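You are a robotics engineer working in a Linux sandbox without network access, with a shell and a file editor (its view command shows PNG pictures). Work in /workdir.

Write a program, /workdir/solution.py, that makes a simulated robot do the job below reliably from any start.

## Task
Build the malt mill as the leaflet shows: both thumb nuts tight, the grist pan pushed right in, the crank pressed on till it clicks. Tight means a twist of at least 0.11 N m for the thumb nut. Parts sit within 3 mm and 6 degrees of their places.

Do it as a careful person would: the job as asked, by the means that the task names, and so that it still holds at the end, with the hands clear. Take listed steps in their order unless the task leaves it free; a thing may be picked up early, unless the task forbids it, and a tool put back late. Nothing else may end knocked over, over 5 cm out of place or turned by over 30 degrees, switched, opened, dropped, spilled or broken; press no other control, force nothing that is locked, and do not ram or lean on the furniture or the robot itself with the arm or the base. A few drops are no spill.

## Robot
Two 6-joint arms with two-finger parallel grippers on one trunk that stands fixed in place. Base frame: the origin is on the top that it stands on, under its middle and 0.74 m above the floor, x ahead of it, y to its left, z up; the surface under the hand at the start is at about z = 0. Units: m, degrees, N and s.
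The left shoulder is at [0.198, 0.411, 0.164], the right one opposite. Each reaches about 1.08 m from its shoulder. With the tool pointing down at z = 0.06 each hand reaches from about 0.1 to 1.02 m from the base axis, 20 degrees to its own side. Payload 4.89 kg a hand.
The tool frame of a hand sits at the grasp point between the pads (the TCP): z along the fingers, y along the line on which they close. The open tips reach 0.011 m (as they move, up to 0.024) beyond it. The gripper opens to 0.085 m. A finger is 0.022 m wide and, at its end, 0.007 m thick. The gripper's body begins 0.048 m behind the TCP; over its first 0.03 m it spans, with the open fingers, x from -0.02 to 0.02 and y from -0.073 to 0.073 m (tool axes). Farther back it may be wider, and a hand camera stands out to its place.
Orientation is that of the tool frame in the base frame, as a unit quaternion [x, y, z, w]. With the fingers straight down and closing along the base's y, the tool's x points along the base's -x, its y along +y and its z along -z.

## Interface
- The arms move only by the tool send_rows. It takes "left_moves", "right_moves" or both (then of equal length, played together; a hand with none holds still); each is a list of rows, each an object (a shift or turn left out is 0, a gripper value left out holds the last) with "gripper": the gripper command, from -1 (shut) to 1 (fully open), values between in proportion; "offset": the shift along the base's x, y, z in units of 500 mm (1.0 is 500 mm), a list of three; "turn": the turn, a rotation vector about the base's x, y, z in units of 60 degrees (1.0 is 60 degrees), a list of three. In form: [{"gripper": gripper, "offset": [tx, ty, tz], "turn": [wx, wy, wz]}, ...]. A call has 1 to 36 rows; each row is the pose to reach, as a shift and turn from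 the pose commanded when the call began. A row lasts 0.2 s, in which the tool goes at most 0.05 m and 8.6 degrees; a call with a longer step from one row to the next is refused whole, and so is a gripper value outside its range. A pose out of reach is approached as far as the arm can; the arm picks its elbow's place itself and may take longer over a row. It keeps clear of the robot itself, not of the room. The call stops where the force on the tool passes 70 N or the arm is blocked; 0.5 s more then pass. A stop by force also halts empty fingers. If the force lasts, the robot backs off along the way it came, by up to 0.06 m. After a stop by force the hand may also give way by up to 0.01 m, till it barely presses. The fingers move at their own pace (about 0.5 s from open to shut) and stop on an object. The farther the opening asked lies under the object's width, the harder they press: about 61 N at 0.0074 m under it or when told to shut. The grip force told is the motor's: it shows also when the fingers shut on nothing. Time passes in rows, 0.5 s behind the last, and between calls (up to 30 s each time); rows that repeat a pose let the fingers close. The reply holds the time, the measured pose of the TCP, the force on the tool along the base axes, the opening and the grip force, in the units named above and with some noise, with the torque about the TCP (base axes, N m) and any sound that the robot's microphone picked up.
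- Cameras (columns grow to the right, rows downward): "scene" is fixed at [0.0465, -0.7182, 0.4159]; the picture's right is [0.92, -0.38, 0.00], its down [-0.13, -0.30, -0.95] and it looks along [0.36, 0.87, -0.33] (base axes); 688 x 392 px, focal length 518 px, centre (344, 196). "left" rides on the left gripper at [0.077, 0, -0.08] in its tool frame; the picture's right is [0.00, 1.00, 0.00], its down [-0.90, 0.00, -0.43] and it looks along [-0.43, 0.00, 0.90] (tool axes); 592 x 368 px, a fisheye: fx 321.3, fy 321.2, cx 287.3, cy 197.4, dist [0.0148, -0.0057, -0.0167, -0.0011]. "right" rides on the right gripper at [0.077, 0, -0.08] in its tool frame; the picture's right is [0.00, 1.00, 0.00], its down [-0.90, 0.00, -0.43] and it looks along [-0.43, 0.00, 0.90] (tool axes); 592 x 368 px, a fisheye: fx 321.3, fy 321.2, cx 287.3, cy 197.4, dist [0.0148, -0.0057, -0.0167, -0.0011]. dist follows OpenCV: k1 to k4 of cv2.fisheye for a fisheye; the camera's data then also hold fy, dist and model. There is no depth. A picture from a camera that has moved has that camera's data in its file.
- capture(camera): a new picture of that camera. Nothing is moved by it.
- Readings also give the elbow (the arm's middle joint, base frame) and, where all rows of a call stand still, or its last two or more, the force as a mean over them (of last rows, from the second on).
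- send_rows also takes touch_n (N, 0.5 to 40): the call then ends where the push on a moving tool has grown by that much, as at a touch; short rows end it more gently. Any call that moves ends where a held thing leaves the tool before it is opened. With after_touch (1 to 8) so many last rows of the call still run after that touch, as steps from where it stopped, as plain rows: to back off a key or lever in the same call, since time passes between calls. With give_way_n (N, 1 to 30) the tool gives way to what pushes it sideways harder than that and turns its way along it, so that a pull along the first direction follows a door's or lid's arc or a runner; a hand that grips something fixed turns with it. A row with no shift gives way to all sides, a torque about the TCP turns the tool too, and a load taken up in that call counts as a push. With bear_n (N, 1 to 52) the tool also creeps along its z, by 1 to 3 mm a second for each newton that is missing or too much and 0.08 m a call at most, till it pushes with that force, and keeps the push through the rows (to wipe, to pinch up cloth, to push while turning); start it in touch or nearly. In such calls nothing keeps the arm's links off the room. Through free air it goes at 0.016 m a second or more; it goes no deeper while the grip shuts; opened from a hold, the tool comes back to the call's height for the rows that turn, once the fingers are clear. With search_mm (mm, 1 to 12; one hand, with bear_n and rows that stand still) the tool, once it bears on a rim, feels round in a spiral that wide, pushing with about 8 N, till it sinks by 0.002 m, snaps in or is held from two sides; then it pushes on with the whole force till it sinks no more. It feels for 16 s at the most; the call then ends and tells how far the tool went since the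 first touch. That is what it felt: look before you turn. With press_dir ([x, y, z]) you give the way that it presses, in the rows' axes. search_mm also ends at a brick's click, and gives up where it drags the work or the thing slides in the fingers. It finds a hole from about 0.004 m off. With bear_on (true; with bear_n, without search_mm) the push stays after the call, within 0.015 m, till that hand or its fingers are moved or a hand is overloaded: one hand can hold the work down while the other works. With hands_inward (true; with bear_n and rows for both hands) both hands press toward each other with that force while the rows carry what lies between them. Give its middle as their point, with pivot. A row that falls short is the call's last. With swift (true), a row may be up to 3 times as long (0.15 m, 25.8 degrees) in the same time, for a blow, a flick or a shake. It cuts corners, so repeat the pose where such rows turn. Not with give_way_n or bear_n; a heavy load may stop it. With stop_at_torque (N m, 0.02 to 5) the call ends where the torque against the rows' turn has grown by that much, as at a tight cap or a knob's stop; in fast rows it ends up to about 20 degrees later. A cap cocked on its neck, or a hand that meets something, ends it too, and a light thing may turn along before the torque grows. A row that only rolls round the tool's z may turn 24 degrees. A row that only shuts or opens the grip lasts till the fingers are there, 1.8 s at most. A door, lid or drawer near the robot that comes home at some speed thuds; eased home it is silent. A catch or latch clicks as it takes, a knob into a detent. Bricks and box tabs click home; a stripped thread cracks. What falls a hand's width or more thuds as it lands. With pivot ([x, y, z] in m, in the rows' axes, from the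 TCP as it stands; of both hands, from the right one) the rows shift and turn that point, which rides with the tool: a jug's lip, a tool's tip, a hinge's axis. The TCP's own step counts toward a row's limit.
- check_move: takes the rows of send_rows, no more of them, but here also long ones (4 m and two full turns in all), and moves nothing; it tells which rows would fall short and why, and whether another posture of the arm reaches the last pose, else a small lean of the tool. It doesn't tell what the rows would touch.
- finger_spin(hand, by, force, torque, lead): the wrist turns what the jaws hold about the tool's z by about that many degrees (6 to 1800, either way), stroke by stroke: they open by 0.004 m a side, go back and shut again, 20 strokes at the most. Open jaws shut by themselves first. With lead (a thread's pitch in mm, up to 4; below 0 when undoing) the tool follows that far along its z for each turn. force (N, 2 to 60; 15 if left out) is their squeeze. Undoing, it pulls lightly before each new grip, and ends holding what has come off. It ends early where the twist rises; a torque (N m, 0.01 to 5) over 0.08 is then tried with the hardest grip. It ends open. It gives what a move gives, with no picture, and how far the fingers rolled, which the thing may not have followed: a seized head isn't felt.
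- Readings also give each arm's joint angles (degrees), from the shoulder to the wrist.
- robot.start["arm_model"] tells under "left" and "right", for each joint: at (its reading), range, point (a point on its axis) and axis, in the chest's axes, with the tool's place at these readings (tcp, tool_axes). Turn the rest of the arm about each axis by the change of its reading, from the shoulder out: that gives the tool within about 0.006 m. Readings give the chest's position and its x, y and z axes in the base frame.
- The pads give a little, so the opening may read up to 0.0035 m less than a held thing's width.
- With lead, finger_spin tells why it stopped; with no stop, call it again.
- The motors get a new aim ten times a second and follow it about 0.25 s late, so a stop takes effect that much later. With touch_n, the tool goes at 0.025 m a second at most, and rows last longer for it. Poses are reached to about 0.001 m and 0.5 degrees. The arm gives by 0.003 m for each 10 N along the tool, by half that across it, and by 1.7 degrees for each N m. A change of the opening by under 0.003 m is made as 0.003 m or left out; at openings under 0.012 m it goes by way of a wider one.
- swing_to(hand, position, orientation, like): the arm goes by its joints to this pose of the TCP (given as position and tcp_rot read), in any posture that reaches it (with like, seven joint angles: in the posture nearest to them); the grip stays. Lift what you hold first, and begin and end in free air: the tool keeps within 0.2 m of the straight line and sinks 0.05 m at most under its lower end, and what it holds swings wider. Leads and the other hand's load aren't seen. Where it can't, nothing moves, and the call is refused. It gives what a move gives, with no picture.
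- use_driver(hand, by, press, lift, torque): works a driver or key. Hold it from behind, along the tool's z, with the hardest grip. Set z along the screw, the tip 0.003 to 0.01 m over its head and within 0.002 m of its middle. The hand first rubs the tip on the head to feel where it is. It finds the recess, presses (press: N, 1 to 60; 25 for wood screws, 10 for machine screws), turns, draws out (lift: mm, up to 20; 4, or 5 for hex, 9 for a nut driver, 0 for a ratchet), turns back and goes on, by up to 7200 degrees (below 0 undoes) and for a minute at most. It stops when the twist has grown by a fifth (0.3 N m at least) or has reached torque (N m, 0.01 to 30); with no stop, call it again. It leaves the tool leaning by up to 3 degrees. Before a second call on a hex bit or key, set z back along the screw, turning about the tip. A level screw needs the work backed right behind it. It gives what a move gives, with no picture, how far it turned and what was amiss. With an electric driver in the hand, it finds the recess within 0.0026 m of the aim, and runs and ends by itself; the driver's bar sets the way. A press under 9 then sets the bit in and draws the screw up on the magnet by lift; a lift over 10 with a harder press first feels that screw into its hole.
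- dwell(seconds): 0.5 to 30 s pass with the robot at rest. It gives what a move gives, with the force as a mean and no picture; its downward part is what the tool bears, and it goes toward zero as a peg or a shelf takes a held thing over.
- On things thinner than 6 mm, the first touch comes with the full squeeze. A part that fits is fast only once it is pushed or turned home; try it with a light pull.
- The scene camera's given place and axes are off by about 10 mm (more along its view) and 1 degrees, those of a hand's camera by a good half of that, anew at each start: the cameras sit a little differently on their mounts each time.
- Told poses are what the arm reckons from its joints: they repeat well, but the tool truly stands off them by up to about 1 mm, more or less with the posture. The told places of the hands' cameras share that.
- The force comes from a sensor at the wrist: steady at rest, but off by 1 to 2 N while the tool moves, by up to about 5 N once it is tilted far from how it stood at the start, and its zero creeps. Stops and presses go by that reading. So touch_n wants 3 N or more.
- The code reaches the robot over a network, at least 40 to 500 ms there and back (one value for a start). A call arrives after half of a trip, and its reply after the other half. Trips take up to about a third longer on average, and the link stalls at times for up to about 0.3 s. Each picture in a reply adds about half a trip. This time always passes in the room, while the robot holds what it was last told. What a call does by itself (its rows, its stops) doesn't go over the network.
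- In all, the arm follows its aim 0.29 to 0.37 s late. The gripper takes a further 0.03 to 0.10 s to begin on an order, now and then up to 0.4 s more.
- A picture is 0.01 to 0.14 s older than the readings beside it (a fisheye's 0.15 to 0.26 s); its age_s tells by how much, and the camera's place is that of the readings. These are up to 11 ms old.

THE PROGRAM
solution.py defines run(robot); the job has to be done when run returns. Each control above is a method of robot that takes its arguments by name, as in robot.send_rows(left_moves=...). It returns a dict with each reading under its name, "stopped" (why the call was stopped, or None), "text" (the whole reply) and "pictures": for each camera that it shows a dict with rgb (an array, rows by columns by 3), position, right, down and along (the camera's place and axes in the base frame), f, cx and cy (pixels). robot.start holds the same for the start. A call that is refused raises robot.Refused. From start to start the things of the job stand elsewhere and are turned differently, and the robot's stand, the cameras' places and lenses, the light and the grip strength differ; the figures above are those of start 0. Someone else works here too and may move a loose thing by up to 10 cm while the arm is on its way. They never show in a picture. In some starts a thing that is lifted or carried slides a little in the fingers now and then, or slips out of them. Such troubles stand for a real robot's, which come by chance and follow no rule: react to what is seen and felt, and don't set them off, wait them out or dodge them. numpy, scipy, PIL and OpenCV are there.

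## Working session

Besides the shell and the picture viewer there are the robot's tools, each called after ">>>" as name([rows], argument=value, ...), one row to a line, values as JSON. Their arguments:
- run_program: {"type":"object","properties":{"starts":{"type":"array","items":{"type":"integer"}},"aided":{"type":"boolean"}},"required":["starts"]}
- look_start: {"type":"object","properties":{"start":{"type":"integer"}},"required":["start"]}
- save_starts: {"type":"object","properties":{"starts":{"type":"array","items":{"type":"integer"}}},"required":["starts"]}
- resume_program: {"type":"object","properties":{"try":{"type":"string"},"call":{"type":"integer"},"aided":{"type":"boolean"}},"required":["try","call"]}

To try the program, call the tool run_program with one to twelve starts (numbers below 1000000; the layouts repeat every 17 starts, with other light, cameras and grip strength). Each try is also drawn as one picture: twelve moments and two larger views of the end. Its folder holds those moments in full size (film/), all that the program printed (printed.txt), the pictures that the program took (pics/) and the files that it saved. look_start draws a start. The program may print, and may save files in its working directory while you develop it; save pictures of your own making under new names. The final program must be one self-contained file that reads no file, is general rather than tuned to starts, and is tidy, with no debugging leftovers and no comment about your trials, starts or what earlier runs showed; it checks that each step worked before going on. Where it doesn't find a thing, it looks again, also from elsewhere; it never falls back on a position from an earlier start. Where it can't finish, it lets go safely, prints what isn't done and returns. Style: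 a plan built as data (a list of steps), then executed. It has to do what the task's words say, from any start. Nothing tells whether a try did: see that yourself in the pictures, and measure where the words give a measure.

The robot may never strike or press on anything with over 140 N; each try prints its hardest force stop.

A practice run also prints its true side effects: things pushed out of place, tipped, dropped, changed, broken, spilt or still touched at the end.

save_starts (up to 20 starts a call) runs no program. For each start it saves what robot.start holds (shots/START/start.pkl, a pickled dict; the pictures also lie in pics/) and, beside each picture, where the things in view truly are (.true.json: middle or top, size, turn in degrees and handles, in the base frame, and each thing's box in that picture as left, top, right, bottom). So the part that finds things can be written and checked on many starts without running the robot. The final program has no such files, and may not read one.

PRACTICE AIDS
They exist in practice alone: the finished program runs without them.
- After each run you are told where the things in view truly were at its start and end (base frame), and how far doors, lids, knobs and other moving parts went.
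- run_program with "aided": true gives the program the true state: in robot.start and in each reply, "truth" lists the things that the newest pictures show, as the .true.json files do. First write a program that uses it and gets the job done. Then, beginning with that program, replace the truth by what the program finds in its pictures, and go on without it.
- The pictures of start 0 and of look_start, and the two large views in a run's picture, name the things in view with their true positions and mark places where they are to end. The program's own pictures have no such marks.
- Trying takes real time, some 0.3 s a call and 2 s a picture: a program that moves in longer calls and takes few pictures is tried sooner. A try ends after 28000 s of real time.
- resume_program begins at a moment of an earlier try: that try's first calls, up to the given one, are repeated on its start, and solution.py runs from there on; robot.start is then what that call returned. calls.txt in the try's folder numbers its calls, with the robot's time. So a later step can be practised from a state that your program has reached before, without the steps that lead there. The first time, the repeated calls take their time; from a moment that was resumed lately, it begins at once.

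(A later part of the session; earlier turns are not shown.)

```bash
cd /workdir && cat src/g_rig.py
```

```text
# ---------------------------------------------------------------- moving the robot

TRAVEL_CLEARANCE = 0.02
PARKINGS = np.array([*((bearing, -15, 100, 85, 90, 0) for bearing in (-55, -100, -150)),
                     *((bearing, -20, 62, 42, 90, 0) for bearing in (-15, 25))], float)
HEADROOM = 0.115  # over the tallest loose part, wherever that may have been moved
TRAVEL_HEIGHTS = (HEADROOM, 0.155, 0.2, 0.25, 0.32, 0.4)
MAST = Body(mast_shape(), np.eye(4), kind="mast")


@dataclass
class Bench:
    """What is known to stand around the robot. Things not yet found may reach up to the unseen height;
    mounted parts are posed in the mill's frame; the area holds the grid's cells that belong to the table;
    the wall behind the table is given by its normal and its distance."""
    table: float = -0.005
    unseen: float = 0.3
    wall: tuple = (X, 0.7)
    area: np.ndarray = None
    frame: Body = None
    mounted: dict = field(default_factory=dict)
    loose: list = field(default_factory=list)
    fixtures: list = field(default_factory=lambda: [MAST])

    def off_wall(self, points):
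        return self.wall[1] - points @ self.wall[0]

    def on_frame(self, part):
        return part.world(part.shape.corners)[:, 2].min() > self.table + 0.012

    def placed(self, part):
        return part.at(self.frame.pose @ part.pose)

    def assembly(self):
        return [self.frame, *map(self.placed, self.mounted.values())] if self.frame else []

    def things(self, *without):
        return [body for body in self.assembly() + self.loose + self.fixtures if body not in without]


def other(hand):
    return HANDS[1 - HANDS.index(hand)]


def edge_spheres(load):
    """Spheres of no size along the edges of a load, if there is one."""
    return np.insert(load.edge_points, 3, 0, 1) if load else np.zeros((0, 4))


def loaded_hand(gap, load):
    return np.r_[hand_spheres(gap), edge_spheres(load)]


def detour(stops, through):
    """The shortest way from the first posture to the second by legs between the stops that are free; or None."""
    weighted = stops * [1, 1, 0.7, 0.3, 0.3, 0.15]
    lengths, free = cdist(weighted, weighted) ** 1.2, set()
    lengths[lengths > np.sort(lengths)[:, :16].max(1, keepdims=True)] = 0
    for _ in range(500):
        before = dijkstra(lengths, directed=False, indices=1, return_predecessors=True)[1]
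        path = [0]
        while before[path[-1]] >= 0:
            path.append(before[path[-1]])
        if len(path) == 1:
            break
        for a, b in zip(path, path[1:]):
            if (a, b) not in free and through(stops[[a, b]]) is None:
                lengths[a, b] = lengths[b, a] = 0
                break
            free.add((a, b))
        else:
            return through(stops[path])
    return None


def gripper_row(gap):
    return {} if gap is None else {"gripper": float(np.clip(2 * gap / OPEN - 1, -1, 1))}


class Rig:
    """The robot, and ways between its postures that touch nothing on the bench."""

    def __init__(self, robot, bench):
        self.robot, self.bench, self.state = robot, bench, dict(robot.start)
        self.arms = {hand: Arm(hand, robot.start) for hand in HANDS}
        self.mounts = {hand: Mount(CAMERA.copy()) for hand in HANDS}
        self.camera_offsets = {hand: [] for hand in HANDS}
        self.held = {hand: None for hand in HANDS}
        self.heard = ""
        plate = Shape([box((-101, 101), (-96, 96), (-20, 0))], step=50)
        self.plates = [Body(plate, shift(arm.base * [1, 1, 0])) for arm in self.arms.values()]
        foot = Shape([lathe(2, [(-15, 76), (230, 76)], sides=12)], step=50)
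        self.feet = [Body(foot, plate.pose) for plate in self.plates]
        self.scene_camera = np.r_[robot.start["pictures"]["scene"]["position"], 0.05]
        self.random = np.random.default_rng(0)

    # -------- readings

    def tool(self, hand):
        pose = shift(self.state[f"{hand}_position"])
        pose[:3, :3] = Rotation.from_quat(self.state[f"{hand}_tcp_rot"]).as_matrix()
        return pose

    def joints(self, hand):
        return np.delete(self.state[f"{hand}_joint angles"], 2)

    def gap(self, hand):
        return float(np.clip(self.state[f"{hand}_finger_gap"], 0, OPEN))

    def force(self, hand):
        return np.array(self.state[f"{hand}_contact_force"])

    # -------- room

    def robot_spheres(self, hand, joints=None):
        centres, radii, tool = self.arms[hand].spheres(self.joints(hand) if joints is None else joints)
        gripper = hand_spheres(self.gap(hand))
        spheres = np.r_[np.c_[centres[0], radii], np.c_[apply(tool[0], gripper[:, :3]), gripper[:, 3]]]
        load = self.held[hand] if joints is None else None
        return spheres if load is None else np.r_[spheres, [[*apply(tool[0], load.middle), load.radius]]]

    def rise(self, poses, gap=0.0, load=None, height=HEADROOM):
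        """How far tool poses have to go up for the gripper and a load to be that high over the table."""
        spheres = loaded_hand(gap, load)
        lowest = (poses[..., 2, :3] @ spheres[:, :3].T - spheres[:, 3]).min(-1) + poses[..., 2, 3]
        return np.maximum(0, self.bench.table + height - lowest)

    def arm_spheres(self, hand, joints, carried):
        """Centres (postures x spheres x 3) and radii of the links' spheres and of those carried in the tool frame."""
        links, radii, tools = self.arms[hand].spheres(joints)
        centres = np.einsum("nij,kj->nki", tools[:, :3, :3], carried[:, :3]) + tools[:, None, :3, 3]
        return np.concatenate([links, centres], 1), np.r_[radii, carried[:, 3]]

    def off_itself(self, hand, joints, load=None, beside=(None,)):
        """About how much farther from itself the robot is than it has to keep.
        The other arm may stand in the best of the postures beside."""
        carried = np.r_[BULK, edge_spheres(load)[::3]]
        centres, radii = self.arm_spheres(hand, joints, carried)
        gaps = [np.full(len(centres), -1.0)]
        for posture in beside:
            tight = gaps[0] < 0.07
            far = self.robot_spheres(other(hand), posture)
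            far = np.r_[far[(far[:, 3] > 0.015) | (np.arange(len(far)) % 4 == 0)], [self.scene_camera]]
            nearest = (cdist(centres[tight].reshape(-1, 3), far[:, :3]) - far[:, 3]).min(1, initial=1)
            gaps[0][tight] = np.maximum(gaps[0][tight], (nearest.reshape(-1, len(radii)) - radii).min(1, initial=1))
        for own, limb in ((slice(UPPER), slice(WRIST, None)), (slice(UPPER, WRIST - 2), slice(-len(carried), None))):
            distances = np.linalg.norm(centres[:, limb, None] - centres[:, None, own], axis=3)
            gaps.append((distances - radii[own] - radii[limb, None]).min((1, 2)))
        return np.min(gaps, 0) - 0.009

    def clearance(self, hand, joints, gap=None, load=None, things=None, beside=(None,), fine=1, least=-1.0):
        """The distance (0.05 at most) of the arm, and of a load given in the tool frame, from all else.

        The fingers' and the load's distance counts fine times over. Postures of NaN, and those that come to
        the least or less, are given as -1."""
        joints = np.atleast_2d(joints)
        result = np.full(len(joints), -1.0)
        rows = np.flatnonzero(~np.isnan(joints).any(1))
        if not len(rows):
            return result
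        centres, radii = self.arm_spheres(hand, joints[rows], loaded_hand(self.gap(hand) if gap is None else gap, load))
        index = np.arange(len(radii))
        times = np.where(radii < 0.009, fine, 1)
        bonus = np.select([index < FOOT, index < SHOULDER, radii > 0.045], [1, 0.012, -0.003])  # the first only turn on the spot

        def from_room():
            floor = self.bench.table + self.bench.unseen * (index >= ELBOW)
            return ((np.minimum(centres[..., 2] - floor, self.bench.off_wall(centres)) - radii + bonus) * times).min(1)

        def from_body(body):
            return ((body.clearance(centres, np.broadcast_to(radii, centres.shape[:2])) + bonus) * times).min(1)

        def from_itself():
            return self.off_itself(hand, joints[rows], load, beside)

        bodies = (self.bench.things() if things is None else things) + self.plates
        free = np.full(len(rows), 0.05)
        for test in [from_room, *(partial(from_body, body) for body in bodies), from_itself]:
            free = np.minimum(free, test())
            keep = free > least
            rows, centres, free = rows[keep], centres[keep], free[keep]
            if not len(rows):
                break
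        result[rows] = free
        return result

    def route(self, hand, start, goal, gap, load):
        """Postures that lead from start to goal clear of everything, no higher than need be; or None."""
        arm = self.arms[hand]
        ends = arm.tool([start, goal])
        slack = self.clearance(hand, [start, goal], gap, load) - 0.002
        if slack[1] < -0.005:
            return None

        def through(stops, room=TRAVEL_CLEARANCE):
            if np.isnan(stops).any():
                return None
            way = np.vstack([np.linspace(a, b, int(abs(b - a).max() / 1.5) + 2) for a, b in zip(stops, stops[1:])])
            tools = arm.tool(way)
            need = np.minimum(room, np.min(
                [slack[k] + 0.15 * np.linalg.norm(tools[:, :3, 3] - ends[k, :3, 3], axis=1) for k in (0, 1)], 0))
            return way if all((self.clearance(hand, way[part], gap, load, least=need.min()) >= need[part]).all()
                              for part in (slice(0, None, 8), slice(None))) else None

        def raised(joints, pose, height):
            rise = self.rise(pose, gap, load, height)
            return arm.solve(shift(0, 0, rise) @ pose)[0] if rise > 5 * MM else joints

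        def ways():
            if np.linalg.norm(ends[0, :2, 3] - ends[1, :2, 3]) < 0.035 and apart(*ends)[1] < 15:
                yield through([start, goal], 0.004)
            for height in TRAVEL_HEIGHTS:
                yield through([start, raised(start, ends[0], height), raised(goal, ends[1], height), goal])
            for room in (TRAVEL_CLEARANCE, 0.01):
                stops = self.random_postures(hand, start, goal, gap, load)
                stops = np.vstack([start, goal, stops[self.clearance(hand, stops, gap, load, least=room / 2) > 0]])
                yield detour(stops, partial(through, room=room))

        return next((way for way in ways() if way is not None), None)

    def random_postures(self, hand, start, goal, gap, load):
        """Postures with the tool somewhere over either end of a way, and others high up between them."""
        arm, uniform = self.arms[hand], self.random.uniform
        over = np.repeat(arm.tool([start, goal]), 30, 0)
        over[:, :3, 3] += uniform((-0.07, -0.07, 0.02), (0.07, 0.07, 0.25), (len(over), 3))
        least, most = np.minimum(start, goal) - 25, np.maximum(start, goal) + 25
        high = uniform((least[0], -35, 25, -30, 90, least[5]), (most[0], 55, 140, 30, 90, most[5]), (400, 6))
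        high[:, 3] += high[:, 1] + high[:, 2]
        *_, centre, tools = arm.chain(high)
        sound = (abs(arm.solve(tools) - high).max(1) < 1) & (np.linalg.norm((centre - arm.base)[:, :2], axis=1) > 0.2)
        return np.vstack([arm.solve(over), high[sound & (self.rise(tools, gap, load) == 0)]])

    # -------- controls

    def call(self, control, **arguments):
        try:
            reply = getattr(self.robot, control)(**arguments)
        except self.robot.Refused as refusal:
            raise Setback(f"{control} was refused: {refusal}")
        self.state.update(reply)
        self.heard += str(reply.get("heard") or "")
        if "left the tool" in str(reply.get("stopped")):
            raise Slip("a part slipped out of the fingers")
        return reply

    def send(self, hand, poses, gap=None, **options):
        twists = [between(self.tool(hand), pose) for pose in poses]
        rows = [{"offset": (twist[:3] / 0.5).tolist(), "turn": (np.degrees(twist[3:]) / 60).tolist(), **gripper_row(gap)}
                for twist in twists]
        return self.call("send_rows", **{f"{hand}_moves": rows}, **options)

    def grip(self, hand, gap):
        self.call("send_rows", **{f"{hand}_moves": [gripper_row(gap)]})

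    def follow(self, hand, poses, gap=None, **options):
        """Moves through free air; where anything stops the hand, it goes a few steps back, and that is a setback.

        The arm ignores steps of under a millimetre and lags behind long ones, so the last row is made short."""
        poses = list(poses)
        before = poses[-2] if len(poses) > 1 else self.tool(hand)
        last = apart(before, poses[-1])[0]
        if last > 5 * MM:
            poses.insert(-1, nudge(poses[-1], between(poses[-1], before) * 2.8 * MM / last))
        while poses:
            here = self.tool(hand)
            count = 1
            while count < min(len(poses), 36) and apart(here, poses[count])[1] < 160:
                count += 1
            batch, poses = poses[:count], poses[count:]
            reply = self.send(hand, batch, gap, **options)
            distance, angle = apart(self.tool(hand), batch[-1])
            lag = 1 if "out of reach" in reply["text"] else 5
            if reply["stopped"] or distance > 2.5 * MM * lag or angle > 1.2 * lag:
                passed = np.linalg.norm((np.array(batch) - self.tool(hand)) * [0.2, 0.2, 0.2, 1], axis=(1, 2)).argmin()
                back = [here, *batch][passed::-1]
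                self.send(hand, [*straight(self.tool(hand), back[0], 0.02, 5), *back[1:5]])
                raise Stuck(f"the {hand} arm " + ("met something" if reply["stopped"] else "fell short"))

    def line(self, hand, pose, gap=None, step=0.012, **options):
        self.follow(hand, straight(self.tool(hand), pose, step, 5), gap, **options)

    def feel(self, hand, pose, force):
        """Goes slowly toward a pose, till the push has grown by the force; tells whether it met something."""
        distance = apart(self.tool(hand), pose)[0]
        return bool(self.send(hand, straight(self.tool(hand), pose, max(2.5 * MM, distance / 35)), touch_n=force)["stopped"])

    def press(self, hand, direction, force, **options):
        return self.send(hand, [self.tool(hand)] * 4, bear_n=force, press_dir=list(direction), **options)

    def ease(self, hand, idle):
        """Gives way till the force on the tool is about the idle one again."""
        for _ in range(6):
            push = self.force(hand) - idle
            if np.linalg.norm(push) < 4:
                return
            self.send(hand, [shift(unit(push) * max(1.2 * MM, 0.17 * MM * np.linalg.norm(push))) @ self.tool(hand)])

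    def travel(self, hand, goal, gap=None, **options):
        """Goes to a posture, round whatever stands in the way."""
        start, load = self.joints(hand), self.held[hand]
        way = self.route(hand, start, goal, self.gap(hand) if gap is None else gap, load)
        if way is None:
            raise NoWay(f"no free way for the {hand} arm")
        tools = self.arms[hand].tool(way)
        stride = 0.04 if load is None else 0.022
        pace = [max(distance / stride, angle / 7.5) for distance, angle in map(apart, tools, tools[1:])]
        pace = np.r_[0, np.cumsum(np.maximum(pace, abs(np.diff(way, axis=0)).max(1) / 12) + 1e-9)]
        marks = np.linspace(0, pace[-1], int(pace[-1]) + 2)
        marks = np.sort(np.r_[marks[1:], 0.35 * marks[1], pace[-1] - 0.35 * marks[1]])
        self.follow(hand, self.arms[hand].tool(np.array([np.interp(marks, pace, q) for q in way.T]).T), gap, **options)

    def parked(self, hand):
        return abs(PARKINGS - self.joints(hand)).max(1).min() < 3

    def park(self, hand):
        for parking in PARKINGS:
            with suppress(NoWay):
                if not self.parked(hand):
                    self.travel(hand, parking)

    def make_way(self, hand, poses):
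        """Parks the other arm where it leaves this hand room for all the tool poses."""
        joints = self.arms[hand].solve(poses)
        room = np.array([self.clearance(hand, joints, things=[], beside=[parking]).min() for parking in PARKINGS])
        there = abs(PARKINGS - self.joints(other(hand))).max(1) < 3
        best = np.argmax(room + 0.004 * there - 0.001 * np.arange(len(room)))
        if not there[best]:
            try:
                self.travel(other(hand), PARKINGS[best])
            except NoWay:
                self.park(hand)
                self.travel(other(hand), PARKINGS[best])

    def reach(self, hand, pose, gap=None, **options):
        goal = self.arms[hand].solve(pose)[0]
        if np.isnan(goal).any():
            raise NoWay(f"the {hand} arm doesn't reach there")
        self.travel(hand, goal, gap, **options)

    def capture(self, hand):
        picture = self.call("capture", camera=hand)["pictures"][hand]
        mount = self.mounts[hand]
        view = View(picture, mount)
        tool = view.told @ inv(CAMERA)
        self.camera_offsets[hand].append((view.told[:3, 3] - self.tool(hand)[:3, 3]) @ tool[:3, :3])
        mount.told[:3, 3] = np.median(self.camera_offsets[hand], 0)
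        own = self.robot_spheres(hand, self.joints(hand))
        view.cover(np.r_[own[own[:, 3] > 0.005], self.robot_spheres(other(hand))])
        view.blockers = [(Body(finger_pads(self.gap(hand)), view.tool), 0.3 * MM)]
        return view

    def loads(self):
        return [load.at(self.tool(hand) @ load.pose) for hand, load in self.held.items() if load]
```

```bash
cd /workdir && cat src/j_planning.py
```

```text
# ---------------------------------------------------------------- choosing what to do

MOST_TILT = 62
EASY_STEP, EASY_TRANSFER = 4.5, 9.0
LIFT, SKIM = 0.03, 0.003
ELBOW_ROOM = 0.018  # any nearer to itself, the robot may decline to go
SWING = np.array([(bearing, *PARKINGS[0, 1:]) for bearing in range(-150, 21, 5)])
STILL, BACK_OFF, RETREAT = np.eye(4), shift(0, 0, -APPROACH), shift(0, 0, -0.035)
COMPASS = np.array([turn(Z, angle)[:3, 0] for angle in range(0, 360, 30)])
BACKSTOPS = np.array([turn(Y, -lean) @ turn(X, side) @ turn(Z, spin) @ DOWN @ shift(0, 0, -tip_reach(0))
                      for lean in (20, 32, 45) for side in (0, -25, 25) for spin in (0, 180)])


def at_seat(step, scale):
    return Body(SHAPES[step.kind], shift(np.array(step.seat) * MM * scale), scale, step.kind)


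def grips(part, poses):
    """Tool poses (grasps x poses) for a part at each of the poses."""
    return np.array(poses)[None] @ np.array([grasp.tool for grasp in grasps_of(part.kind, part.scale)])[:, None]


def fewest(bodies, suffice):
    """Those of the bodies, the first ones preferred, that are needed to suffice; none if all of them don't."""
    if not suffice(bodies):
        return []
    for body in reversed(bodies):
        rest = [kept for kept in bodies if kept is not body]
        bodies = rest if rest and suffice(rest) else bodies
    return bodies


@dataclass
class Transfer:
    """A way to take a part and put it down: the hand, the grasp, and the part's pose before and after.
    With no step, the part is put down on the table."""
    hand: str
    grasp: Grasp
    part: Body
    source: np.ndarray
    target: np.ndarray
    cost: float
    step: Step = None


class Planner:
    """Rates grasps and places. Its tables of costs run over hands, a part's grasps and the part's poses."""

    def __init__(self, rig, bench):
        self.rig, self.bench = rig, bench
        self.failed = []

    def room(self, hand, tools, gap, things, beside=PARKINGS):
        """What it costs to stand at each of the tool poses: more where the hand has failed, infinite where it can't."""
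        joints = self.rig.arms[hand].solve(tools)
        joints[tilt(tools) > MOST_TILT] = np.nan
        free = self.rig.clearance(hand, joints, gap, things=things, beside=beside, fine=4, least=0.002)
        costs = (tilt(tools) / 30) ** 2 + 0.01 / (abs(free) + 0.004) + (joints[:, 5] / 170) ** 8
        tight = (free > 0) & (free < ELBOW_ROOM)
        if tight.any():
            costs[tight] += 200 * np.maximum(0, ELBOW_ROOM - self.rig.off_itself(hand, joints[tight], beside=beside))
        for failed_hand, pose in self.failed:
            off = (tools - pose) ** 2
            near = np.exp(-off[:, :3, 3].sum(1) / 0.08 ** 2) * (failed_hand == hand)
            turned = off[:, :3, :3].sum((1, 2))
            costs += near * (0.4 + np.exp(-turned / 0.6) + np.exp(-turned / 0.03))
        return np.where(free > 0, costs, np.inf)

    def rate(self, part, poses, ways, gap_for, things, allowed=True):
        """The costs of holding a part at the poses. The tool should also get through each of the ways: a move in
        the base's axes, a move in its own, and what it costs if it can't."""
        tools = grips(part, poses)
        widths = np.array([grasp.width for grasp in grasps_of(part.kind, part.scale)])[:, None]
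        costs = np.where(allowed, np.zeros((len(HANDS), *tools.shape[:2])), np.inf)
        for (hand, cost), width in itertools.product(zip(HANDS, costs), np.unique(widths)):
            for k, (outer, inner, most) in enumerate([(STILL, STILL, np.inf), *ways]):
                live = np.isfinite(cost) & (widths == width)
                if live.any():
                    there = self.room(hand, outer @ tools[live] @ inner, gap_for(width), things)
                    cost[live] += np.minimum(most, there * (0.4 / len(ways) if k else 1))
        return costs

    def taking(self, part, poses, lift=LIFT, without=()):
        ways = [(STILL, BACK_OFF, np.inf), (shift(0, 0, lift), STILL, 3)]
        margin = 0.0 if self.bench.on_frame(part.at(poses[0])) else 0.0025
        things = [body if body.kind == "cradle" else replace(body, margin=margin) for body in self.bench.things(part, *without)]
        eyes = (grips(part, poses) @ CAMERA)[..., :3, 3]
        blind = np.any([body.hides(eyes.reshape(-1, 3), part.at(poses[0]).middle, 0.002) for body in things], 0)
        return self.rate(part, poses, ways, opening, things) + 1.5 * blind.reshape(eyes.shape[:2])

    def way_up(self, hand, lift):
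        """The poses by which a hand lifts its load; close to the robot's body it first skims away from that."""
        rig, here, load = self.rig, self.rig.tool(hand), self.rig.held[hand]

        def room(way):
            joints = rig.arms[hand].solve(way)
            if rig.clearance(hand, joints).min() < -0.002:
                return -1.0
            return np.minimum(ELBOW_ROOM, rig.off_itself(hand, joints, load)).mean()

        ways = [straight(here, shift(0, 0, lift) @ here)]
        if room(ways[0]) < 0.99 * ELBOW_ROOM:
            skims = [by_way_of([here, shift(aside + 0.006 * Z) @ here, shift(aside + lift * Z) @ here])
                     for aside in np.r_[0.05 * COMPASS, 0.025 * COMPASS]]
            ways += [way for way in skims if not load.grazes(way @ load.pose, self.bench.things(), 0.002)]
        return max(ways, key=room)

    def entry(self, step):
        return self.bench.frame.pose[:3, :3] @ step.entry * MM * self.bench.frame.scale

    def targets(self, step):
        seat = shift(0, 0, step.drop * MM) @ self.bench.placed(at_seat(step, self.bench.frame.scale)).pose
        return [seat @ way for way in step.turns or SYMMETRIES[step.kind]]

    def has_way(self, step, target, without):
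        """Whether the part itself gets to a target past all that stands round the mill, and can swing there."""
        seated, entry = self.bench.placed(at_seat(step, self.bench.frame.scale)), shift(self.entry(step)) @ target
        swing = [seated.pose, seated.pose @ inv(target) @ seated.pose] if step.turns else []
        around = [body for body in self.bench.loose + self.bench.fixtures + self.rig.feet if body not in without]
        return not seated.grazes(by_way_of([shift(0, 0, step.lift * MM) @ entry, entry, target, *swing], 0.02, 12), around, 0.004)

    def seating(self, step, part, without=()):
        entry, grasps = shift(self.entry(step)), grasps_of(part.kind, part.scale)
        ways = [(STILL, RETREAT, np.inf), (entry, STILL, np.inf), (shift(0, 0, step.lift * MM) @ entry, STILL, np.inf)]
        if step.action == "screw":
            ways += [(STILL, turn(Z, angle), np.inf) for angle in (-60, 60, 110)]
        allowed = np.outer([grasp.mounts for grasp in grasps],
                           [self.has_way(step, target, [part, *without]) for target in self.targets(step)])
        costs = self.rate(part, self.targets(step), ways, letting_go, self.bench.things(part, *without), allowed)
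        if step.action == "press":
            for h, g, t in np.argwhere(np.isfinite(costs)):
                tool = self.targets(step)[t] @ grasps[g].tool
                costs[h, g, t] += 0.3 * self.backstop(HANDS[h], tool, [part, *without])[0]
        return costs

    def backstop(self, hand, tool, without=()):
        """The cost for the other hand to back the frame opposite the crank, and the pose from which it feels for it."""
        frame = self.bench.frame
        poses = frame.pose @ shift(np.array([-0.068, -0.0151, 0.078]) * frame.scale - 0.016 * X) @ BACKSTOPS
        ready = shift(-0.01 * frame.pose[:3, 0]) @ poses
        costs = np.maximum(*(self.room(other(hand), way, 0.0, self.bench.things(*without), self.rig.arms[hand].solve(tool))
                             for way in (poses, ready)))
        return costs.min(), ready[costs.argmin()]

    def cheapest(self, part, sources, take, targets, put, step=None):
        """The cheapest transfer by two tables of costs, or None."""
        grasps = grasps_of(part.kind, part.scale)
        total = take.min(2) + put.min(2) + [grasp.cost for grasp in grasps]
        h, g = np.unravel_index(total.argmin(), total.shape)
        if np.isfinite(total[h, g]):
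            return Transfer(HANDS[h], grasps[g], part, sources[take[h, g].argmin()], targets[put[h, g].argmin()], total[h, g], step)
        return None

    def direct(self, step, part, without=()):
        sources = [part.pose @ symmetry for symmetry in SYMMETRIES[part.kind]]
        return self.cheapest(part, sources, self.taking(part, sources, step.lift * MM, without),
                             self.targets(step), self.seating(step, part, without), step)

    def free_spots(self, part, away_from):
        """A few roomy spots of the table near a part, well away from the given places."""
        bench = self.bench
        margin = cv2.distanceTransform(np.pad(bench.area, 1).astype(np.uint8), cv2.DIST_L2, 3)[1:-1, 1:-1] * CELL
        spots = np.insert(GRID[::8, ::8][margin[::8, ::8] > part.radius + 0.08], 2, bench.table, 1)
        room = np.min([body.clearance(spots + 0.01 * Z, np.full(len(spots), part.radius + 0.03))
                       for body in bench.things(part) + self.rig.plates], 0)
        feet = cdist(spots[:, :2], [arm.base[:2] for arm in self.rig.arms.values()] + [(0, 0)]).min(1)
        cost = np.linalg.norm(spots - part.middle, axis=1) - 5 * room - 2 * np.minimum(feet, 0.3)
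        cost[(room < -0.015) | (cdist(spots, np.reshape(away_from, (-1, 3))).min(1, initial=1) < 0.2 + part.radius)] = np.inf
        for _ in range(5):
            if np.isfinite(cost.min()):
                spot = spots[cost.argmin()]
                cost[np.linalg.norm(spots - spot, axis=1) < 0.1] = np.inf
                yield spot

    def set_aside(self, part, onward=None, away_from=()):
        """The transfer of a part to a free spot, in the pose from which it is best taken on to a place with the
        onward costs; where none serves for that yet, in one that is fewer flips from it."""
        sources = [part.pose @ symmetry for symmetry in SYMMETRIES[part.kind]]
        take, best = self.taking(part, sources), None
        extra = np.array([grasp.cost for grasp in grasps_of(part.kind, part.scale)])
        for spot in self.free_spots(part, away_from) if np.isfinite(take).any() else ():
            for rest in RESTS:
                if rest.kind != part.kind or rest.support or (best and best.cost < 50 and rest.flips):
                    continue
                for yaw in np.arange(0, rest.period, 30 + 15 * rest.flips):
                    targets = [rest.body(spot, yaw, part.scale).pose @ symmetry for symmetry in SYMMETRIES[part.kind]]
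                    there = self.taking(part, targets)
                    transfer = self.cheapest(part, sources, take, targets, there)
                    if transfer:
                        further = 0 if onward is None else (there.min(2) + onward.min(2) + extra).min()
                        transfer.cost += min(further, 50) + 10 * rest.flips * (further > 50 or onward is None)
                        best = transfer if best is None or transfer.cost < best.cost else best
            if best and best.cost < 2 * EASY_TRANSFER:
                break
        return best

    def resting_place(self, hand, held):
        """A pose on a free spot of the table in which a hand can put down what it holds."""
        part = held.at(self.rig.tool(hand) @ held.pose)
        poses = np.array([rest.body(spot, yaw, part.scale).pose @ symmetry
                          for spot in self.free_spots(part, ()) for rest in RESTS if rest.kind == part.kind and not rest.support
                          for yaw in range(0, 360, 45) for symmetry in SYMMETRIES[part.kind]]).reshape(-1, 4, 4)
        tools = poses @ inv(held.pose)
        costs = sum(self.room(hand, way, opening(self.rig.gap(hand)), self.bench.things())
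                    for way in (tools, tools @ RETREAT, shift(0, 0, LIFT) @ tools)) + 9 * (1 - poses[:, 2, 2])
        if not np.isfinite(costs).any():
            raise Setback(f"there is no place to put the {part.kind} down")
        return poses[costs.argmin()]

    def choose(self, step, part):
        """The next transfer for a step: of the part to its seat, of a thing out of the way, or of the part to a
        spot where it can be taken better."""
        direct = self.direct(step, part)
        if direct and (direct.cost < EASY_TRANSFER or not step.lift):
            return direct
        there = part.at(self.targets(step)[0]).middle
        places = [there, there + self.entry(step), part.middle]
        neighbours = sorted((cdist([body.middle], places).min() - body.radius, k) for k, body in enumerate(self.bench.loose))
        neighbours = [self.bench.loose[k] for gap, k in neighbours if gap < 0.14 and self.bench.loose[k] is not part][:6]
        onward, blockers = self.seating(step, part), []
        if np.isinf(onward).all():
            loose = [body for body in self.bench.loose if body is not part]
            blockers = fewest(loose, lambda without: np.isfinite(self.seating(step, part, without)).any())
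        elif direct is None:
            blockers = fewest(neighbours, partial(self.direct, step, part))
        for aside in filter(None, (self.set_aside(body, away_from=places) for body in blockers)):
            return aside
        relay = self.set_aside(part, onward) if np.isfinite(onward).any() else None
        if relay and (direct is None or relay.cost < direct.cost):
            return relay
        for transfer in itertools.chain([direct], (self.set_aside(body, away_from=places) for body in neighbours)):
            if transfer:
                return transfer
        raise Setback(f"no grasp fits the {part.kind}")

    # -------- where the frame should stand

    def strain(self, frame, most=np.inf):
        """The cost of the most awkward step with the frame standing there; it stops counting at the most.
        It is high where the mill would keep a shoulder from swinging round."""
        worst, fixtures = 0.0, [replace(body, margin=0.006) for body in self.bench.fixtures]
        built = replace(self.bench, frame=frame, mounted={step.name: at_seat(step, frame.scale) for step in PLAN})
        swept = np.vstack([self.rig.robot_spheres(hand, joints)[FOOT:UPPER] for hand in HANDS for joints in SWING])
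        if min(body.clearance(swept[:, :3], swept[:, 3]).min() for body in built.assembly()) < 0.018:
            worst = 3 * EASY_STEP
        for k, step in reversed(list(enumerate(PLAN))):
            if worst >= most:
                break
            mounted = {before.name: at_seat(before, frame.scale) for before in PLAN[:k] if before.final}
            planner = Planner(self.rig, replace(self.bench, frame=frame, mounted=mounted, loose=[], fixtures=fixtures))
            costs = planner.seating(step, at_seat(step, frame.scale))
            tools = np.array([grasp.tool for grasp in grasps_of(step.kind, frame.scale)])
            for rest in RESTS:
                if rest.kind == step.kind and not rest.flips and not rest.rare:
                    worst = max(worst, costs[:, tilt(rest.body((0, 0, 0), 0, 1.0).pose @ tools) < MOST_TILT].min())
        return worst

    def slides(self):
        """Poses that the frame could slide to, the handiest first, each with the loose parts in its way."""
        bench, frame = self.bench, self.bench.frame
        feet = [cv2.convexHull((circle(2, 0, 80)[:, :2] + arm.base[:2] / MM).astype(np.float32)) for arm in self.rig.arms.values()]
        outlines = [footprint(body) for body in bench.loose + bench.fixtures] + feet

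        def crowding(pose):
            outline = footprint(replace(frame, pose=pose, scale=1.15 * frame.scale))
            return np.array([cv2.intersectConvexConvex(outline, neighbour)[0] for neighbour in outlines])

        crowded, found = crowding(frame.pose), []
        for x, y, yaw in itertools.product(np.arange(-6, 7) * 0.025, np.arange(-6, 7) * 0.025, range(-90, 91, 15)):
            pose = nudge(frame.pose, np.array([x, y, 0, 0, 0, np.radians(yaw)]))
            hit = crowding(pose) > 0
            if not hit[len(bench.loose):].any() and pose[0, 3] > 0.1 and bench.off_wall(pose[:3, 3]) > 0.14:
                hit |= (np.array([crowding(way) for way in straight(frame.pose, pose, 0.02, 10)]) > crowded + 1).any(0)
                if not hit[len(bench.loose):].any():
                    found.append((np.hypot(x, y) + 0.0012 * abs(yaw) + 0.06 * hit.sum(), pose, list(itertools.compress(bench.loose, hit))))
        return [option[1:] for option in sorted(found, key=lambda option: option[0])]

    def frame_move(self):
        """The next transfer that brings the frame to where every step has room; None if it stands well."""
        frame, best = self.bench.frame, None
        least = self.strain(frame)
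        sources = [frame.pose @ symmetry for symmetry in SYMMETRIES["frame"]]
        for count, (pose, blockers) in enumerate(self.slides() if least > EASY_STEP else ()):
            strain = self.strain(frame.at(pose), least - 0.5)
            if strain < least - 0.5:
                targets = [pose @ symmetry for symmetry in SYMMETRIES["frame"]]
                take, put = (self.taking(frame, poses, SKIM, blockers) for poses in (sources, targets))
                transfers = [self.cheapest(frame, [sources[k]], take[..., [k]], [targets[k]], put[..., [k]]) for k in (0, 1)]
                transfer = min(filter(None, transfers), key=lambda option: option.cost, default=None)
                if transfer and blockers:
                    transfer = self.set_aside(blockers[0], away_from=[frame.middle, pose[:3, 3]])
                if transfer:
                    best, least = transfer, strain
            if least <= EASY_STEP or count > (40 if least < 2 * EASY_STEP else 500):
                break
        return best
```

```bash
cd /workdir && cat src/i_looking.py; cat dev_run.py; cat off.py
```

```text
# ---------------------------------------------------------------- looking

VANTAGES = np.array([turn(Z, yaw) @ DOWN @ turn(Y, pitch) @ turn(X, roll)
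                     for yaw in range(0, 360, 30) for pitch in (-20, 0, 20, 40) for roll in (-20, 0, 20)])
FIRST_SPOTS = [(0.45, 0.42), (0.15, 0.2), (0.3, -0.03), (0.5, 0.05)]
CLOSE_SPOTS = [(0.25, 0.56), (0.48, 0.48), (0.3, 0.33), (0.1, 0.2), (0.28, 0.08), (0.5, 0.16)]
CALIBRATION_VIEWS = [(0.34, 0), (0.17, 55), (0.16, 0), (0.3, 42), (0.17, 55), (0.16, 42), (0.17, 0)]


def half_turned(body):
    return [body.at(body.pose @ way) for way in HALF_TURN]


class Lookout:
    """Takes the hand cameras to where they see well, and keeps the bench up to date."""

    def __init__(self, rig):
        self.rig, self.bench = rig, rig.bench
        self.doubted = set()

    def look_at(self, target, distance, hands=HANDS, slant=0, unlike=(), subjects=()):
        """A list with one view of the target, about that slanted and unlike the given views; empty if none is free."""
        rig, cameras = self.rig, VANTAGES @ CAMERA
        sights = unit(cameras[:, :3, :3] @ [0, -0.1, 1])
        tools = VANTAGES.copy()
        tools[:, :3, 3] = target - distance * sights - cameras[:, :3, 3]
        tools[:, :3, 3] += sights * (rig.rise(tools) / sights[:, 2])[:, None]
        eyes = tools[:, :3, 3] + cameras[:, :3, 3]
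        cost = abs(np.degrees(np.arccos(-sights[:, 2])) - slant) / 12 + tilt(tools) / 40
        for body in self.bench.things(*subjects):
            cost += 6 * body.hides(eyes, target, 0.008)
        for view in unlike:
            likeness = np.einsum("nij,ij->n", cameras[:, :3, :3], view.pose[:3, :3]) - 3
            cost += 2 * np.exp(likeness / 0.8) + np.exp(-(np.linalg.norm(eyes - view.eye, axis=1) / (0.5 * distance)) ** 2)
        options = []
        for hand in hands:
            joints = rig.arms[hand].solve(tools)
            free = rig.clearance(hand, joints, beside=PARKINGS, least=0.02)
            for k in np.flatnonzero(free > 0):
                spheres = np.r_[rig.robot_spheres(hand, joints[k])[:WRIST], rig.robot_spheres(other(hand))[:SHOULDER]]
                offsets = spheres[:, :3] - target
                along = np.clip(-offsets @ sights[k], 0, distance)
                hidden = (np.linalg.norm(offsets + along[:, None] * sights[k], axis=1) < spheres[:, 3] + 0.01).any()
                options.append((cost[k] + 6 * hidden - 20 * free[k] + abs(joints[k] - rig.joints(hand)).max() / 120
                                + (not rig.parked(other(hand))) + max(0, -4 * rig.arms[hand].side * target[1]), hand, k))
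        for _, hand, k in sorted(options)[:3]:
            with suppress(NoWay):
                rig.make_way(hand, tools[k])
                rig.reach(hand, tools[k])
                return [rig.capture(hand)]
        return []

    def look_round(self, target, distances, slant=25, **choice):
        views = []
        for distance in distances:
            views += self.look_at(target, distance, slant=slant, unlike=views, **choice)
        return views

    def sweep(self, spots, distance, slant=0):
        """Views of spots on each hand's side of the table."""
        return [view for hand, arm in self.rig.arms.items() for x, y in spots
                for view in self.look_at(np.array([x, y * arm.side, self.bench.table]), distance, [hand], slant)]

    # -------- the first look

    def survey(self):
        """Finds the frame and the tall things from high up, calibrates the cameras, then finds the parts."""
        rig, bench = self.rig, self.bench
        for hand in HANDS:
            if rig.tool(hand)[2, 3] < bench.unseen + 0.06:
                rig.line(hand, shift(0, 0, bench.unseen + 0.07 - rig.tool(hand)[2, 3]) @ rig.tool(hand))
        views, tall = [], {}
        for slant in (0, 20, 10):
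            views += self.sweep(FIRST_SPOTS, 0.47 + 0.002 * slant, slant)
            for mount in rig.mounts.values():
                mount.learn_backdrops([view for view in views if view.mount is mount])
            chart = Chart(views, bench.table, [MAST])
            self.map_table(chart)
            tall = {body.kind: body for body in chart.find({"frame": 1, "leaflet": 1, "hopper": 1}, 1.0, bench.area, True)}
            note("tall", [(kind, show(body.pose), body.scale) for kind, body in tall.items()], "wall", bench.wall)
            if "frame" in tall and "leaflet" in tall:
                break
        if "frame" not in tall:
            raise Setback("the mill frame wasn't found")
        bench.unseen = 0.045 if "hopper" in tall else 0.11
        bench.frame, bench.fixtures = tall.pop("frame"), [MAST, *tall.values()]
        self.calibrate_cameras()
        near = self.sweep(CLOSE_SPOTS, 0.33)
        views += near
        chart = Chart(views, bench.table, [MAST])
        self.map_table(chart)
        bench.fixtures = [MAST]
        if "leaflet" in tall:
            leaflet = tall["leaflet"].at(self.on_table(tall["leaflet"].pose))
            leaflet = fit(leaflet, chart.best_views(leaflet, 5), play(shift(leaflet.middle), (25, 25, 0), (0, 0, 4), 0.06))
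            bench.fixtures.append(leaflet)
            bench.area &= ~cells_under(leaflet.at(leaflet.pose @ shift(0, 0.03, 0)), 0.025)
        self.take_stock(views)
        if self.missing():
            self.take_stock(views + self.sweep(CLOSE_SPOTS, 0.28, 25))
        bench.unseen = 0.0
        rollers = [part for part in bench.loose if "roller" in part.kind and part.middle[2] > bench.table + 0.018]
        if rollers:
            middle = np.mean([roller.pose[:3, 3] for roller in rollers], 0)
            bench.fixtures.append(Body(CRADLE, shift(middle - rollers[0].pose[:3, 3]) @ rollers[0].pose, bench.frame.scale, "cradle"))

    def on_table(self, pose):
        return shift(0, 0, self.bench.table - pose[2, 3]) @ pose

    def map_table(self, chart):
        bare = chart.bare_table()
        outline = cv2.convexHull(np.argwhere(bare)[:, ::-1].astype(np.int32))
        self.bench.area = cv2.erode(cv2.fillConvexPoly(np.zeros(bare.shape, np.uint8), outline, 1), np.ones((9, 9))) > 0
        normals = np.array([turn(Z, angle)[:3, 0] for angle in range(-20, 21)])
        inner, outer = np.percentile(GRID[bare] @ normals[:, :2].T, (94, 99.5), 0)
        straightest = np.argmin(outer - inner)
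        self.bench.wall = normals[straightest], outer[straightest]

    def calibrate_cameras(self):
        """Calibrates each hand's camera on the frame, with more views till both agree on where it stands."""
        bench, views = self.bench, {hand: [] for hand in HANDS}
        for _ in range(3):
            frames = []
            for hand, own in views.items():
                for distance, slant in CALIBRATION_VIEWS:
                    own += self.look_at(bench.frame.world([0, 0, 0.08]), distance, [hand], slant, own, [bench.frame])
                self.rig.mounts[hand].error = np.eye(4)
                frames.append(max(half_turned(calibrate(bench.frame, own)), key=lambda body: support(body, own)))
                note("calibrated", hand, [tilt(view.tool).round() for view in own], show(frames[-1].pose), frames[-1].scale, show(own[0].mount.error), [support(b, own) for b in half_turned(frames[-1])])
            both = sum(views.values(), [])
            bench.frame = max(frames, key=lambda body: support(body, both))
            if apart(frames[0].pose, frames[1].pose)[0] < 2.5 * MM and min(map(support, frames, views.values())) > 0.33:
                bench.table = np.mean([frame.pose[2, 3] for frame in frames])
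                bench.frame.pose, bench.frame.scale = self.on_table(bench.frame.pose), np.mean([frame.scale for frame in frames])
                return
        raise Setback("the cameras couldn't be calibrated on the frame")

    # -------- loose parts

    def missing(self):
        bench = self.bench
        kinds = [part.kind for part in [*bench.loose, *bench.mounted.values(), *filter(None, self.rig.held.values())]]
        return {kind: count - kinds.count(kind) for kind, count in COUNTS.items() if count > kinds.count(kind)}

    def take_stock(self, views):
        """Forgets the parts that the views show to be gone, and looks in them for all that are missing."""
        bench = self.bench
        bench.loose = [part for part in bench.loose if not gone(part, views, bench.things(part))]
        bench.loose += Chart(views, bench.table, bench.things()).find(self.missing(), bench.frame.scale, bench.area)
        note("stock", [(part.kind, (part.middle * 1e3).round().tolist()) for part in bench.loose], "missing", self.missing())

    def look_for(self, kind, place):
        """Looks for a missing part, first around a place and then all over the table."""
        place, views = np.r_[place[:2], self.bench.table], []
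        for looks in (lambda: self.look_round(place, (0.3, 0.3, 0.3), 20), lambda: self.sweep(CLOSE_SPOTS, 0.33),
                      lambda: self.sweep(CLOSE_SPOTS + FIRST_SPOTS, 0.3, 30)):
            views += looks()
            self.take_stock(views)
            if kind in self.missing():
                self.search_seat(kind)
            if kind not in self.missing():
                return

    def search_seat(self, kind):
        """Looks whether a part of that kind lies loose in or on the next seat for one."""
        bench = self.bench
        step = next(step for step in PLAN if step.kind == kind and step.name not in bench.mounted)
        part = bench.placed(at_seat(step, bench.frame.scale))
        seen, share = self.seated(part, self.look_round(part.middle, (0.2, 0.2), 35, subjects=bench.assembly()))
        if share > 1.4 * least_support(kind):
            bench.loose.append(seen)

    def review(self, views, *without):
        """Makes sure that nobody has moved the parts that the views show; each is doubted only once a step."""
        for part in [self.bench.frame, *self.bench.loose]:
            if part not in self.doubted.union(without) and gone(part, views, self.bench.things(part) + self.rig.loads()):
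                self.doubted.add(part)
                raise Doubt(part)

    def inspect(self, part):
        """Makes sure from close by how a loose part lies; a part that isn't there is forgotten."""
        bench, others = self.bench, self.bench.things(part)
        views = self.look_round(part.middle, [0.16 + part.radius] * 2, subjects=[part])
        guesses = [part] if bench.on_frame(part) else half_turned(part)
        options = [fit(guess, views, flat_play(part, 5, 10), others) for guess in guesses]
        shares = [evidence(option, views, others) for option in options]
        if not bench.on_frame(part) and (part.pose[2, 2] < 0.9 or max(shares) < 0.4):
            chart = Chart(views, bench.table, others)
            near = bench.area & (np.linalg.norm(GRID - part.middle[:2], axis=2) < part.radius + 0.015)
            for rest in RESTS:
                for share, body in chart.candidates(rest, part.scale, near) if rest.kind == part.kind else ():
                    options.append(body)
                    shares.append(0.97 * share)
        best = options[np.argmax(shares)]
        note("inspected", part.kind, show(best.pose), "moved", apart(part.pose, best.pose), np.array(shares), fill(best, views))
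        if max(shares) < least_support(part.kind) or fill(best, views) < 0.2:
            bench.loose.remove(part)
            raise Lost(f"the {part.kind} isn't where it was seen", part.kind, part.middle)
        part.pose = best.pose
        self.review(views, part)

    # -------- the frame and what is mounted on it

    def track_frame(self, views, held=()):
        """Fits the frame anew if the views show enough of it."""
        bench = self.bench
        frame, others = bench.frame.at(self.on_table(bench.frame.pose)), bench.things(bench.frame) + list(held)
        if tally(frame, views, others)[1] < 60:
            return
        tight = play(shift(frame.middle), (1, 1, 0.5), (0, 0, 1))
        best = refine(frame, views, tight, others)
        for reach in (2.5, 12):
            if reach < 5 or support(best, views, others) < 0.4:
                moved = refine(search(frame, views, flat_play(frame, reach, reach / 2), others), views, tight, others)
                best = moved if support(moved, views, others) > 1.1 * support(best, views, others) else best
        note("frame", show(inv(bench.frame.pose) @ best.pose), support(best, views, others))
        if support(best, views, others) < 0.25:
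            raise Doubt(bench.frame)
        bench.frame.pose = best.pose

    def find_frame(self):
        bench, views = self.bench, []
        for distance in (0.38, 0.45):
            views += self.look_round(bench.frame.middle, [distance] * 3, 15, subjects=bench.assembly())
            chart = Chart(views, bench.table, bench.fixtures)
            found = [body for frame in chart.find({"frame": 1}, bench.frame.scale, bench.area) for body in half_turned(frame)]
            if found:
                bench.frame.pose = min(found, key=lambda body: apart(body.pose, bench.frame.pose)[1]).pose
                self.track_frame(views)
                return
        raise Setback("the mill frame wasn't found again")

    def seated(self, part, views):
        """A mounted part as the views show it, and its support; it counts as off its seat only if that fits clearly better."""
        others = [body for body in self.bench.things() if apart(body.pose, part.pose)[0] > MM or body.kind != part.kind]
        spin = 0 if "roller" in part.kind else 1
        best = refine(part, views, play(part.pose, (0.5, 0.5, 0.3), (0.5 * spin, 0.5, 0.5)), others)
        astray = fit(part, views, play(shift(part.middle), (5, 5, 10), (10, 10, 10)), others)
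        shares = [support(body, views, others) for body in (best, astray)]
        note("seated", part.kind, len(views), show(inv(part.pose) @ best.pose), show(inv(part.pose) @ astray.pose), np.array(shares))
        return (astray, shares[1]) if shares[1] > 1.3 * shares[0] else (best, shares[0])
_run,_init,_persist=run,Job.__init__,Job.persist
RESUME=None;UNTIL=None
def _new(self,robot):
    if RESUME:
        D=pickle.load(open(f'/workdir/runs/{RESUME[0]}/log.pkl','rb'));st=dict(D['start']);st.update({k:v for k,v in robot.start.items() if k!='pictures'});robot.start=st
    _init(self,robot);_wrap(self);JOBS.append(self)
    if RESUME:
        c=D['check'][RESUME[1]];restore(self.bench,self.rig,c);self.skip=c['name'];self.pending=c['setback'];NCALL[0]=c['call'];self.rig.call('dwell',seconds=.5)
def _pers(self,name,attempt):
    if getattr(self,'skip',name)!=name: return True
    self.__dict__.pop('skip',None);p=self.__dict__.pop('pending',None)
    if name==UNTIL: return False
    if p:
        todo=[Lost(*p[1:]) if p[0]=='Lost' else Setback(p[1])]
        def again():
            if todo: raise todo.pop()
            return attempt()
        return _persist(self,name,again)
    return _persist(self,name,attempt)
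Job.__init__,Job.persist=_new,_pers
def run(robot):
    try: _run(robot)
    except Exception: print(traceback.format_exc()[-1500:])
    _save(robot)
# offline helpers: exec the sources, load logs, draw overlays
import sys,pickle,time,glob,json
for f in sorted(glob.glob('/workdir/src/*.py')): exec(compile(open(f).read(),f,'exec'))
exec(open('/workdir/dev_log.py').read())
sys.path.insert(0,'/workdir')
from tools import wr,tile
def load(path,which=None):
    if not path.endswith('.pkl'): path=f'/workdir/runs/{path}/log.pkl'
    D=pickle.load(open(path,'rb'))
    class R: start=D['start']
    bench=Bench();rig=Rig(R,bench);V=[]
    for i,e in enumerate(D['log']):
        if which is not None and i not in which: V.append(None);continue
        pic=dict(e['pic'])
        if 'png' in pic: pic['rgb']=cv2.imdecode(np.frombuffer(pic['png'],np.uint8),1)
        if 'job' in e: restore(bench,rig,e['job'])
        rig.state.update(e['state']);rig.call=lambda c,**k:dict(pictures={e['cam']:pic})
        v=rig.capture(e['cam']);v.tag=e['tag'];v.hand=e['cam'];v.e=e;v.read=rig.tool(e['cam']);V.append(v)
    if 'end' in D: restore(bench,rig,D['end'])
    for h,m in D.get('mounts',{}).items(): rig.mounts[h].error=m
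    return D,rig,V
def all_truth(D,upto=None):
    T={}
    for tr in [D['start'].get('truth') or []]+[e['truth'] or [] for e in D['log'][:upto]]:
        for t in tr:
            T[(t['name'],tuple(np.round(np.array(t['centre'][:2])/.004)))]=t
    return list(T.values())
def overlay(view,bodies,z=3,pad=12,reach=1.5,raw=False,others=()):
    E=[Outline(b,view,[o for o in bodies if o is not b]+list(others)) for b in bodies]
    px=np.vstack([e.pixels for e in E])
    if not len(px): return np.zeros((10,10,3),np.uint8)
    lo=np.maximum(px.min(0)-pad,0).astype(int); hi=(px.max(0)+pad).astype(int)
    im=view.image[lo[1]:hi[1],lo[0]:hi[0]]
    if z>20: z=z/max(im.shape[:2])
    im=cv2.resize(im,None,fx=z,fy=z,interpolation=cv2.INTER_CUBIC); im=(255*(np.clip(im,0,255)/255)**.75).astype(np.uint8)
    if raw: return im
    for e in E:
        o,c=e.nearest(reach)
        for p,oo,cc in zip(e.pixels,o,c):
            q=((p-lo+.5)*z-.5)*16
            cv2.circle(im,(int(q[0]),int(q[1])),14,(0,255,0) if cc>.3 and abs(oo)<.7 else (0,80,255),-1,cv2.LINE_AA,4)
    return im
body_of=_body
def at_pic(run,i):
    D=pickle.load(open(f'/workdir/runs/{run}/log.pkl','rb'))
    class R: start=D['start']
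    job=Job(R);restore(job.bench,job.rig,D['end']);e=D['log'][i] if isinstance(i,int) else D[i[0]][i[1]]
    restore(job.bench,job.rig,e.get('job',e));job.rig.state.update(e['state']);job.D=D
    return job
def put(rig,hand,q):
    T=rig.arms[hand].tool(q)[0];rig.state[hand+'_joint angles']=np.insert(np.ravel(q),2,0);rig.state[hand+'_position']=T[:3,3];rig.state[hand+'_tcp_rot']=Rotation.from_matrix(T[:3,:3]).as_quat()
def why(rig,hand,q,gap=None,load=None):
    q=np.atleast_2d(q)
    if np.isnan(q).any(): return 'NaN'
    c,r=rig.arm_spheres(hand,q,loaded_hand(rig.gap(hand) if gap is None else gap,load));c,r=c[0,SHOULDER:],r[SHOULDER:]
    o={'self':(rig.off_itself(hand,q,load)[0],0),'table':((c[:,2]-r-rig.bench.table).min(),0),'wall':((rig.bench.off_wall(c)-r).min(),0)}
    for k,b in enumerate(rig.bench.things()+rig.plates): g=b.clearance(c,r);o[f'{b.kind}{k}']=(g.min(),g.argmin()+SHOULDER)
    return f'q{q[0].round().astype(int).tolist()} '+' '.join(f'{k}:{v[0]*1e3:.0f}@{v[1]}' for k,v in o.items() if v[0]<.025)
```

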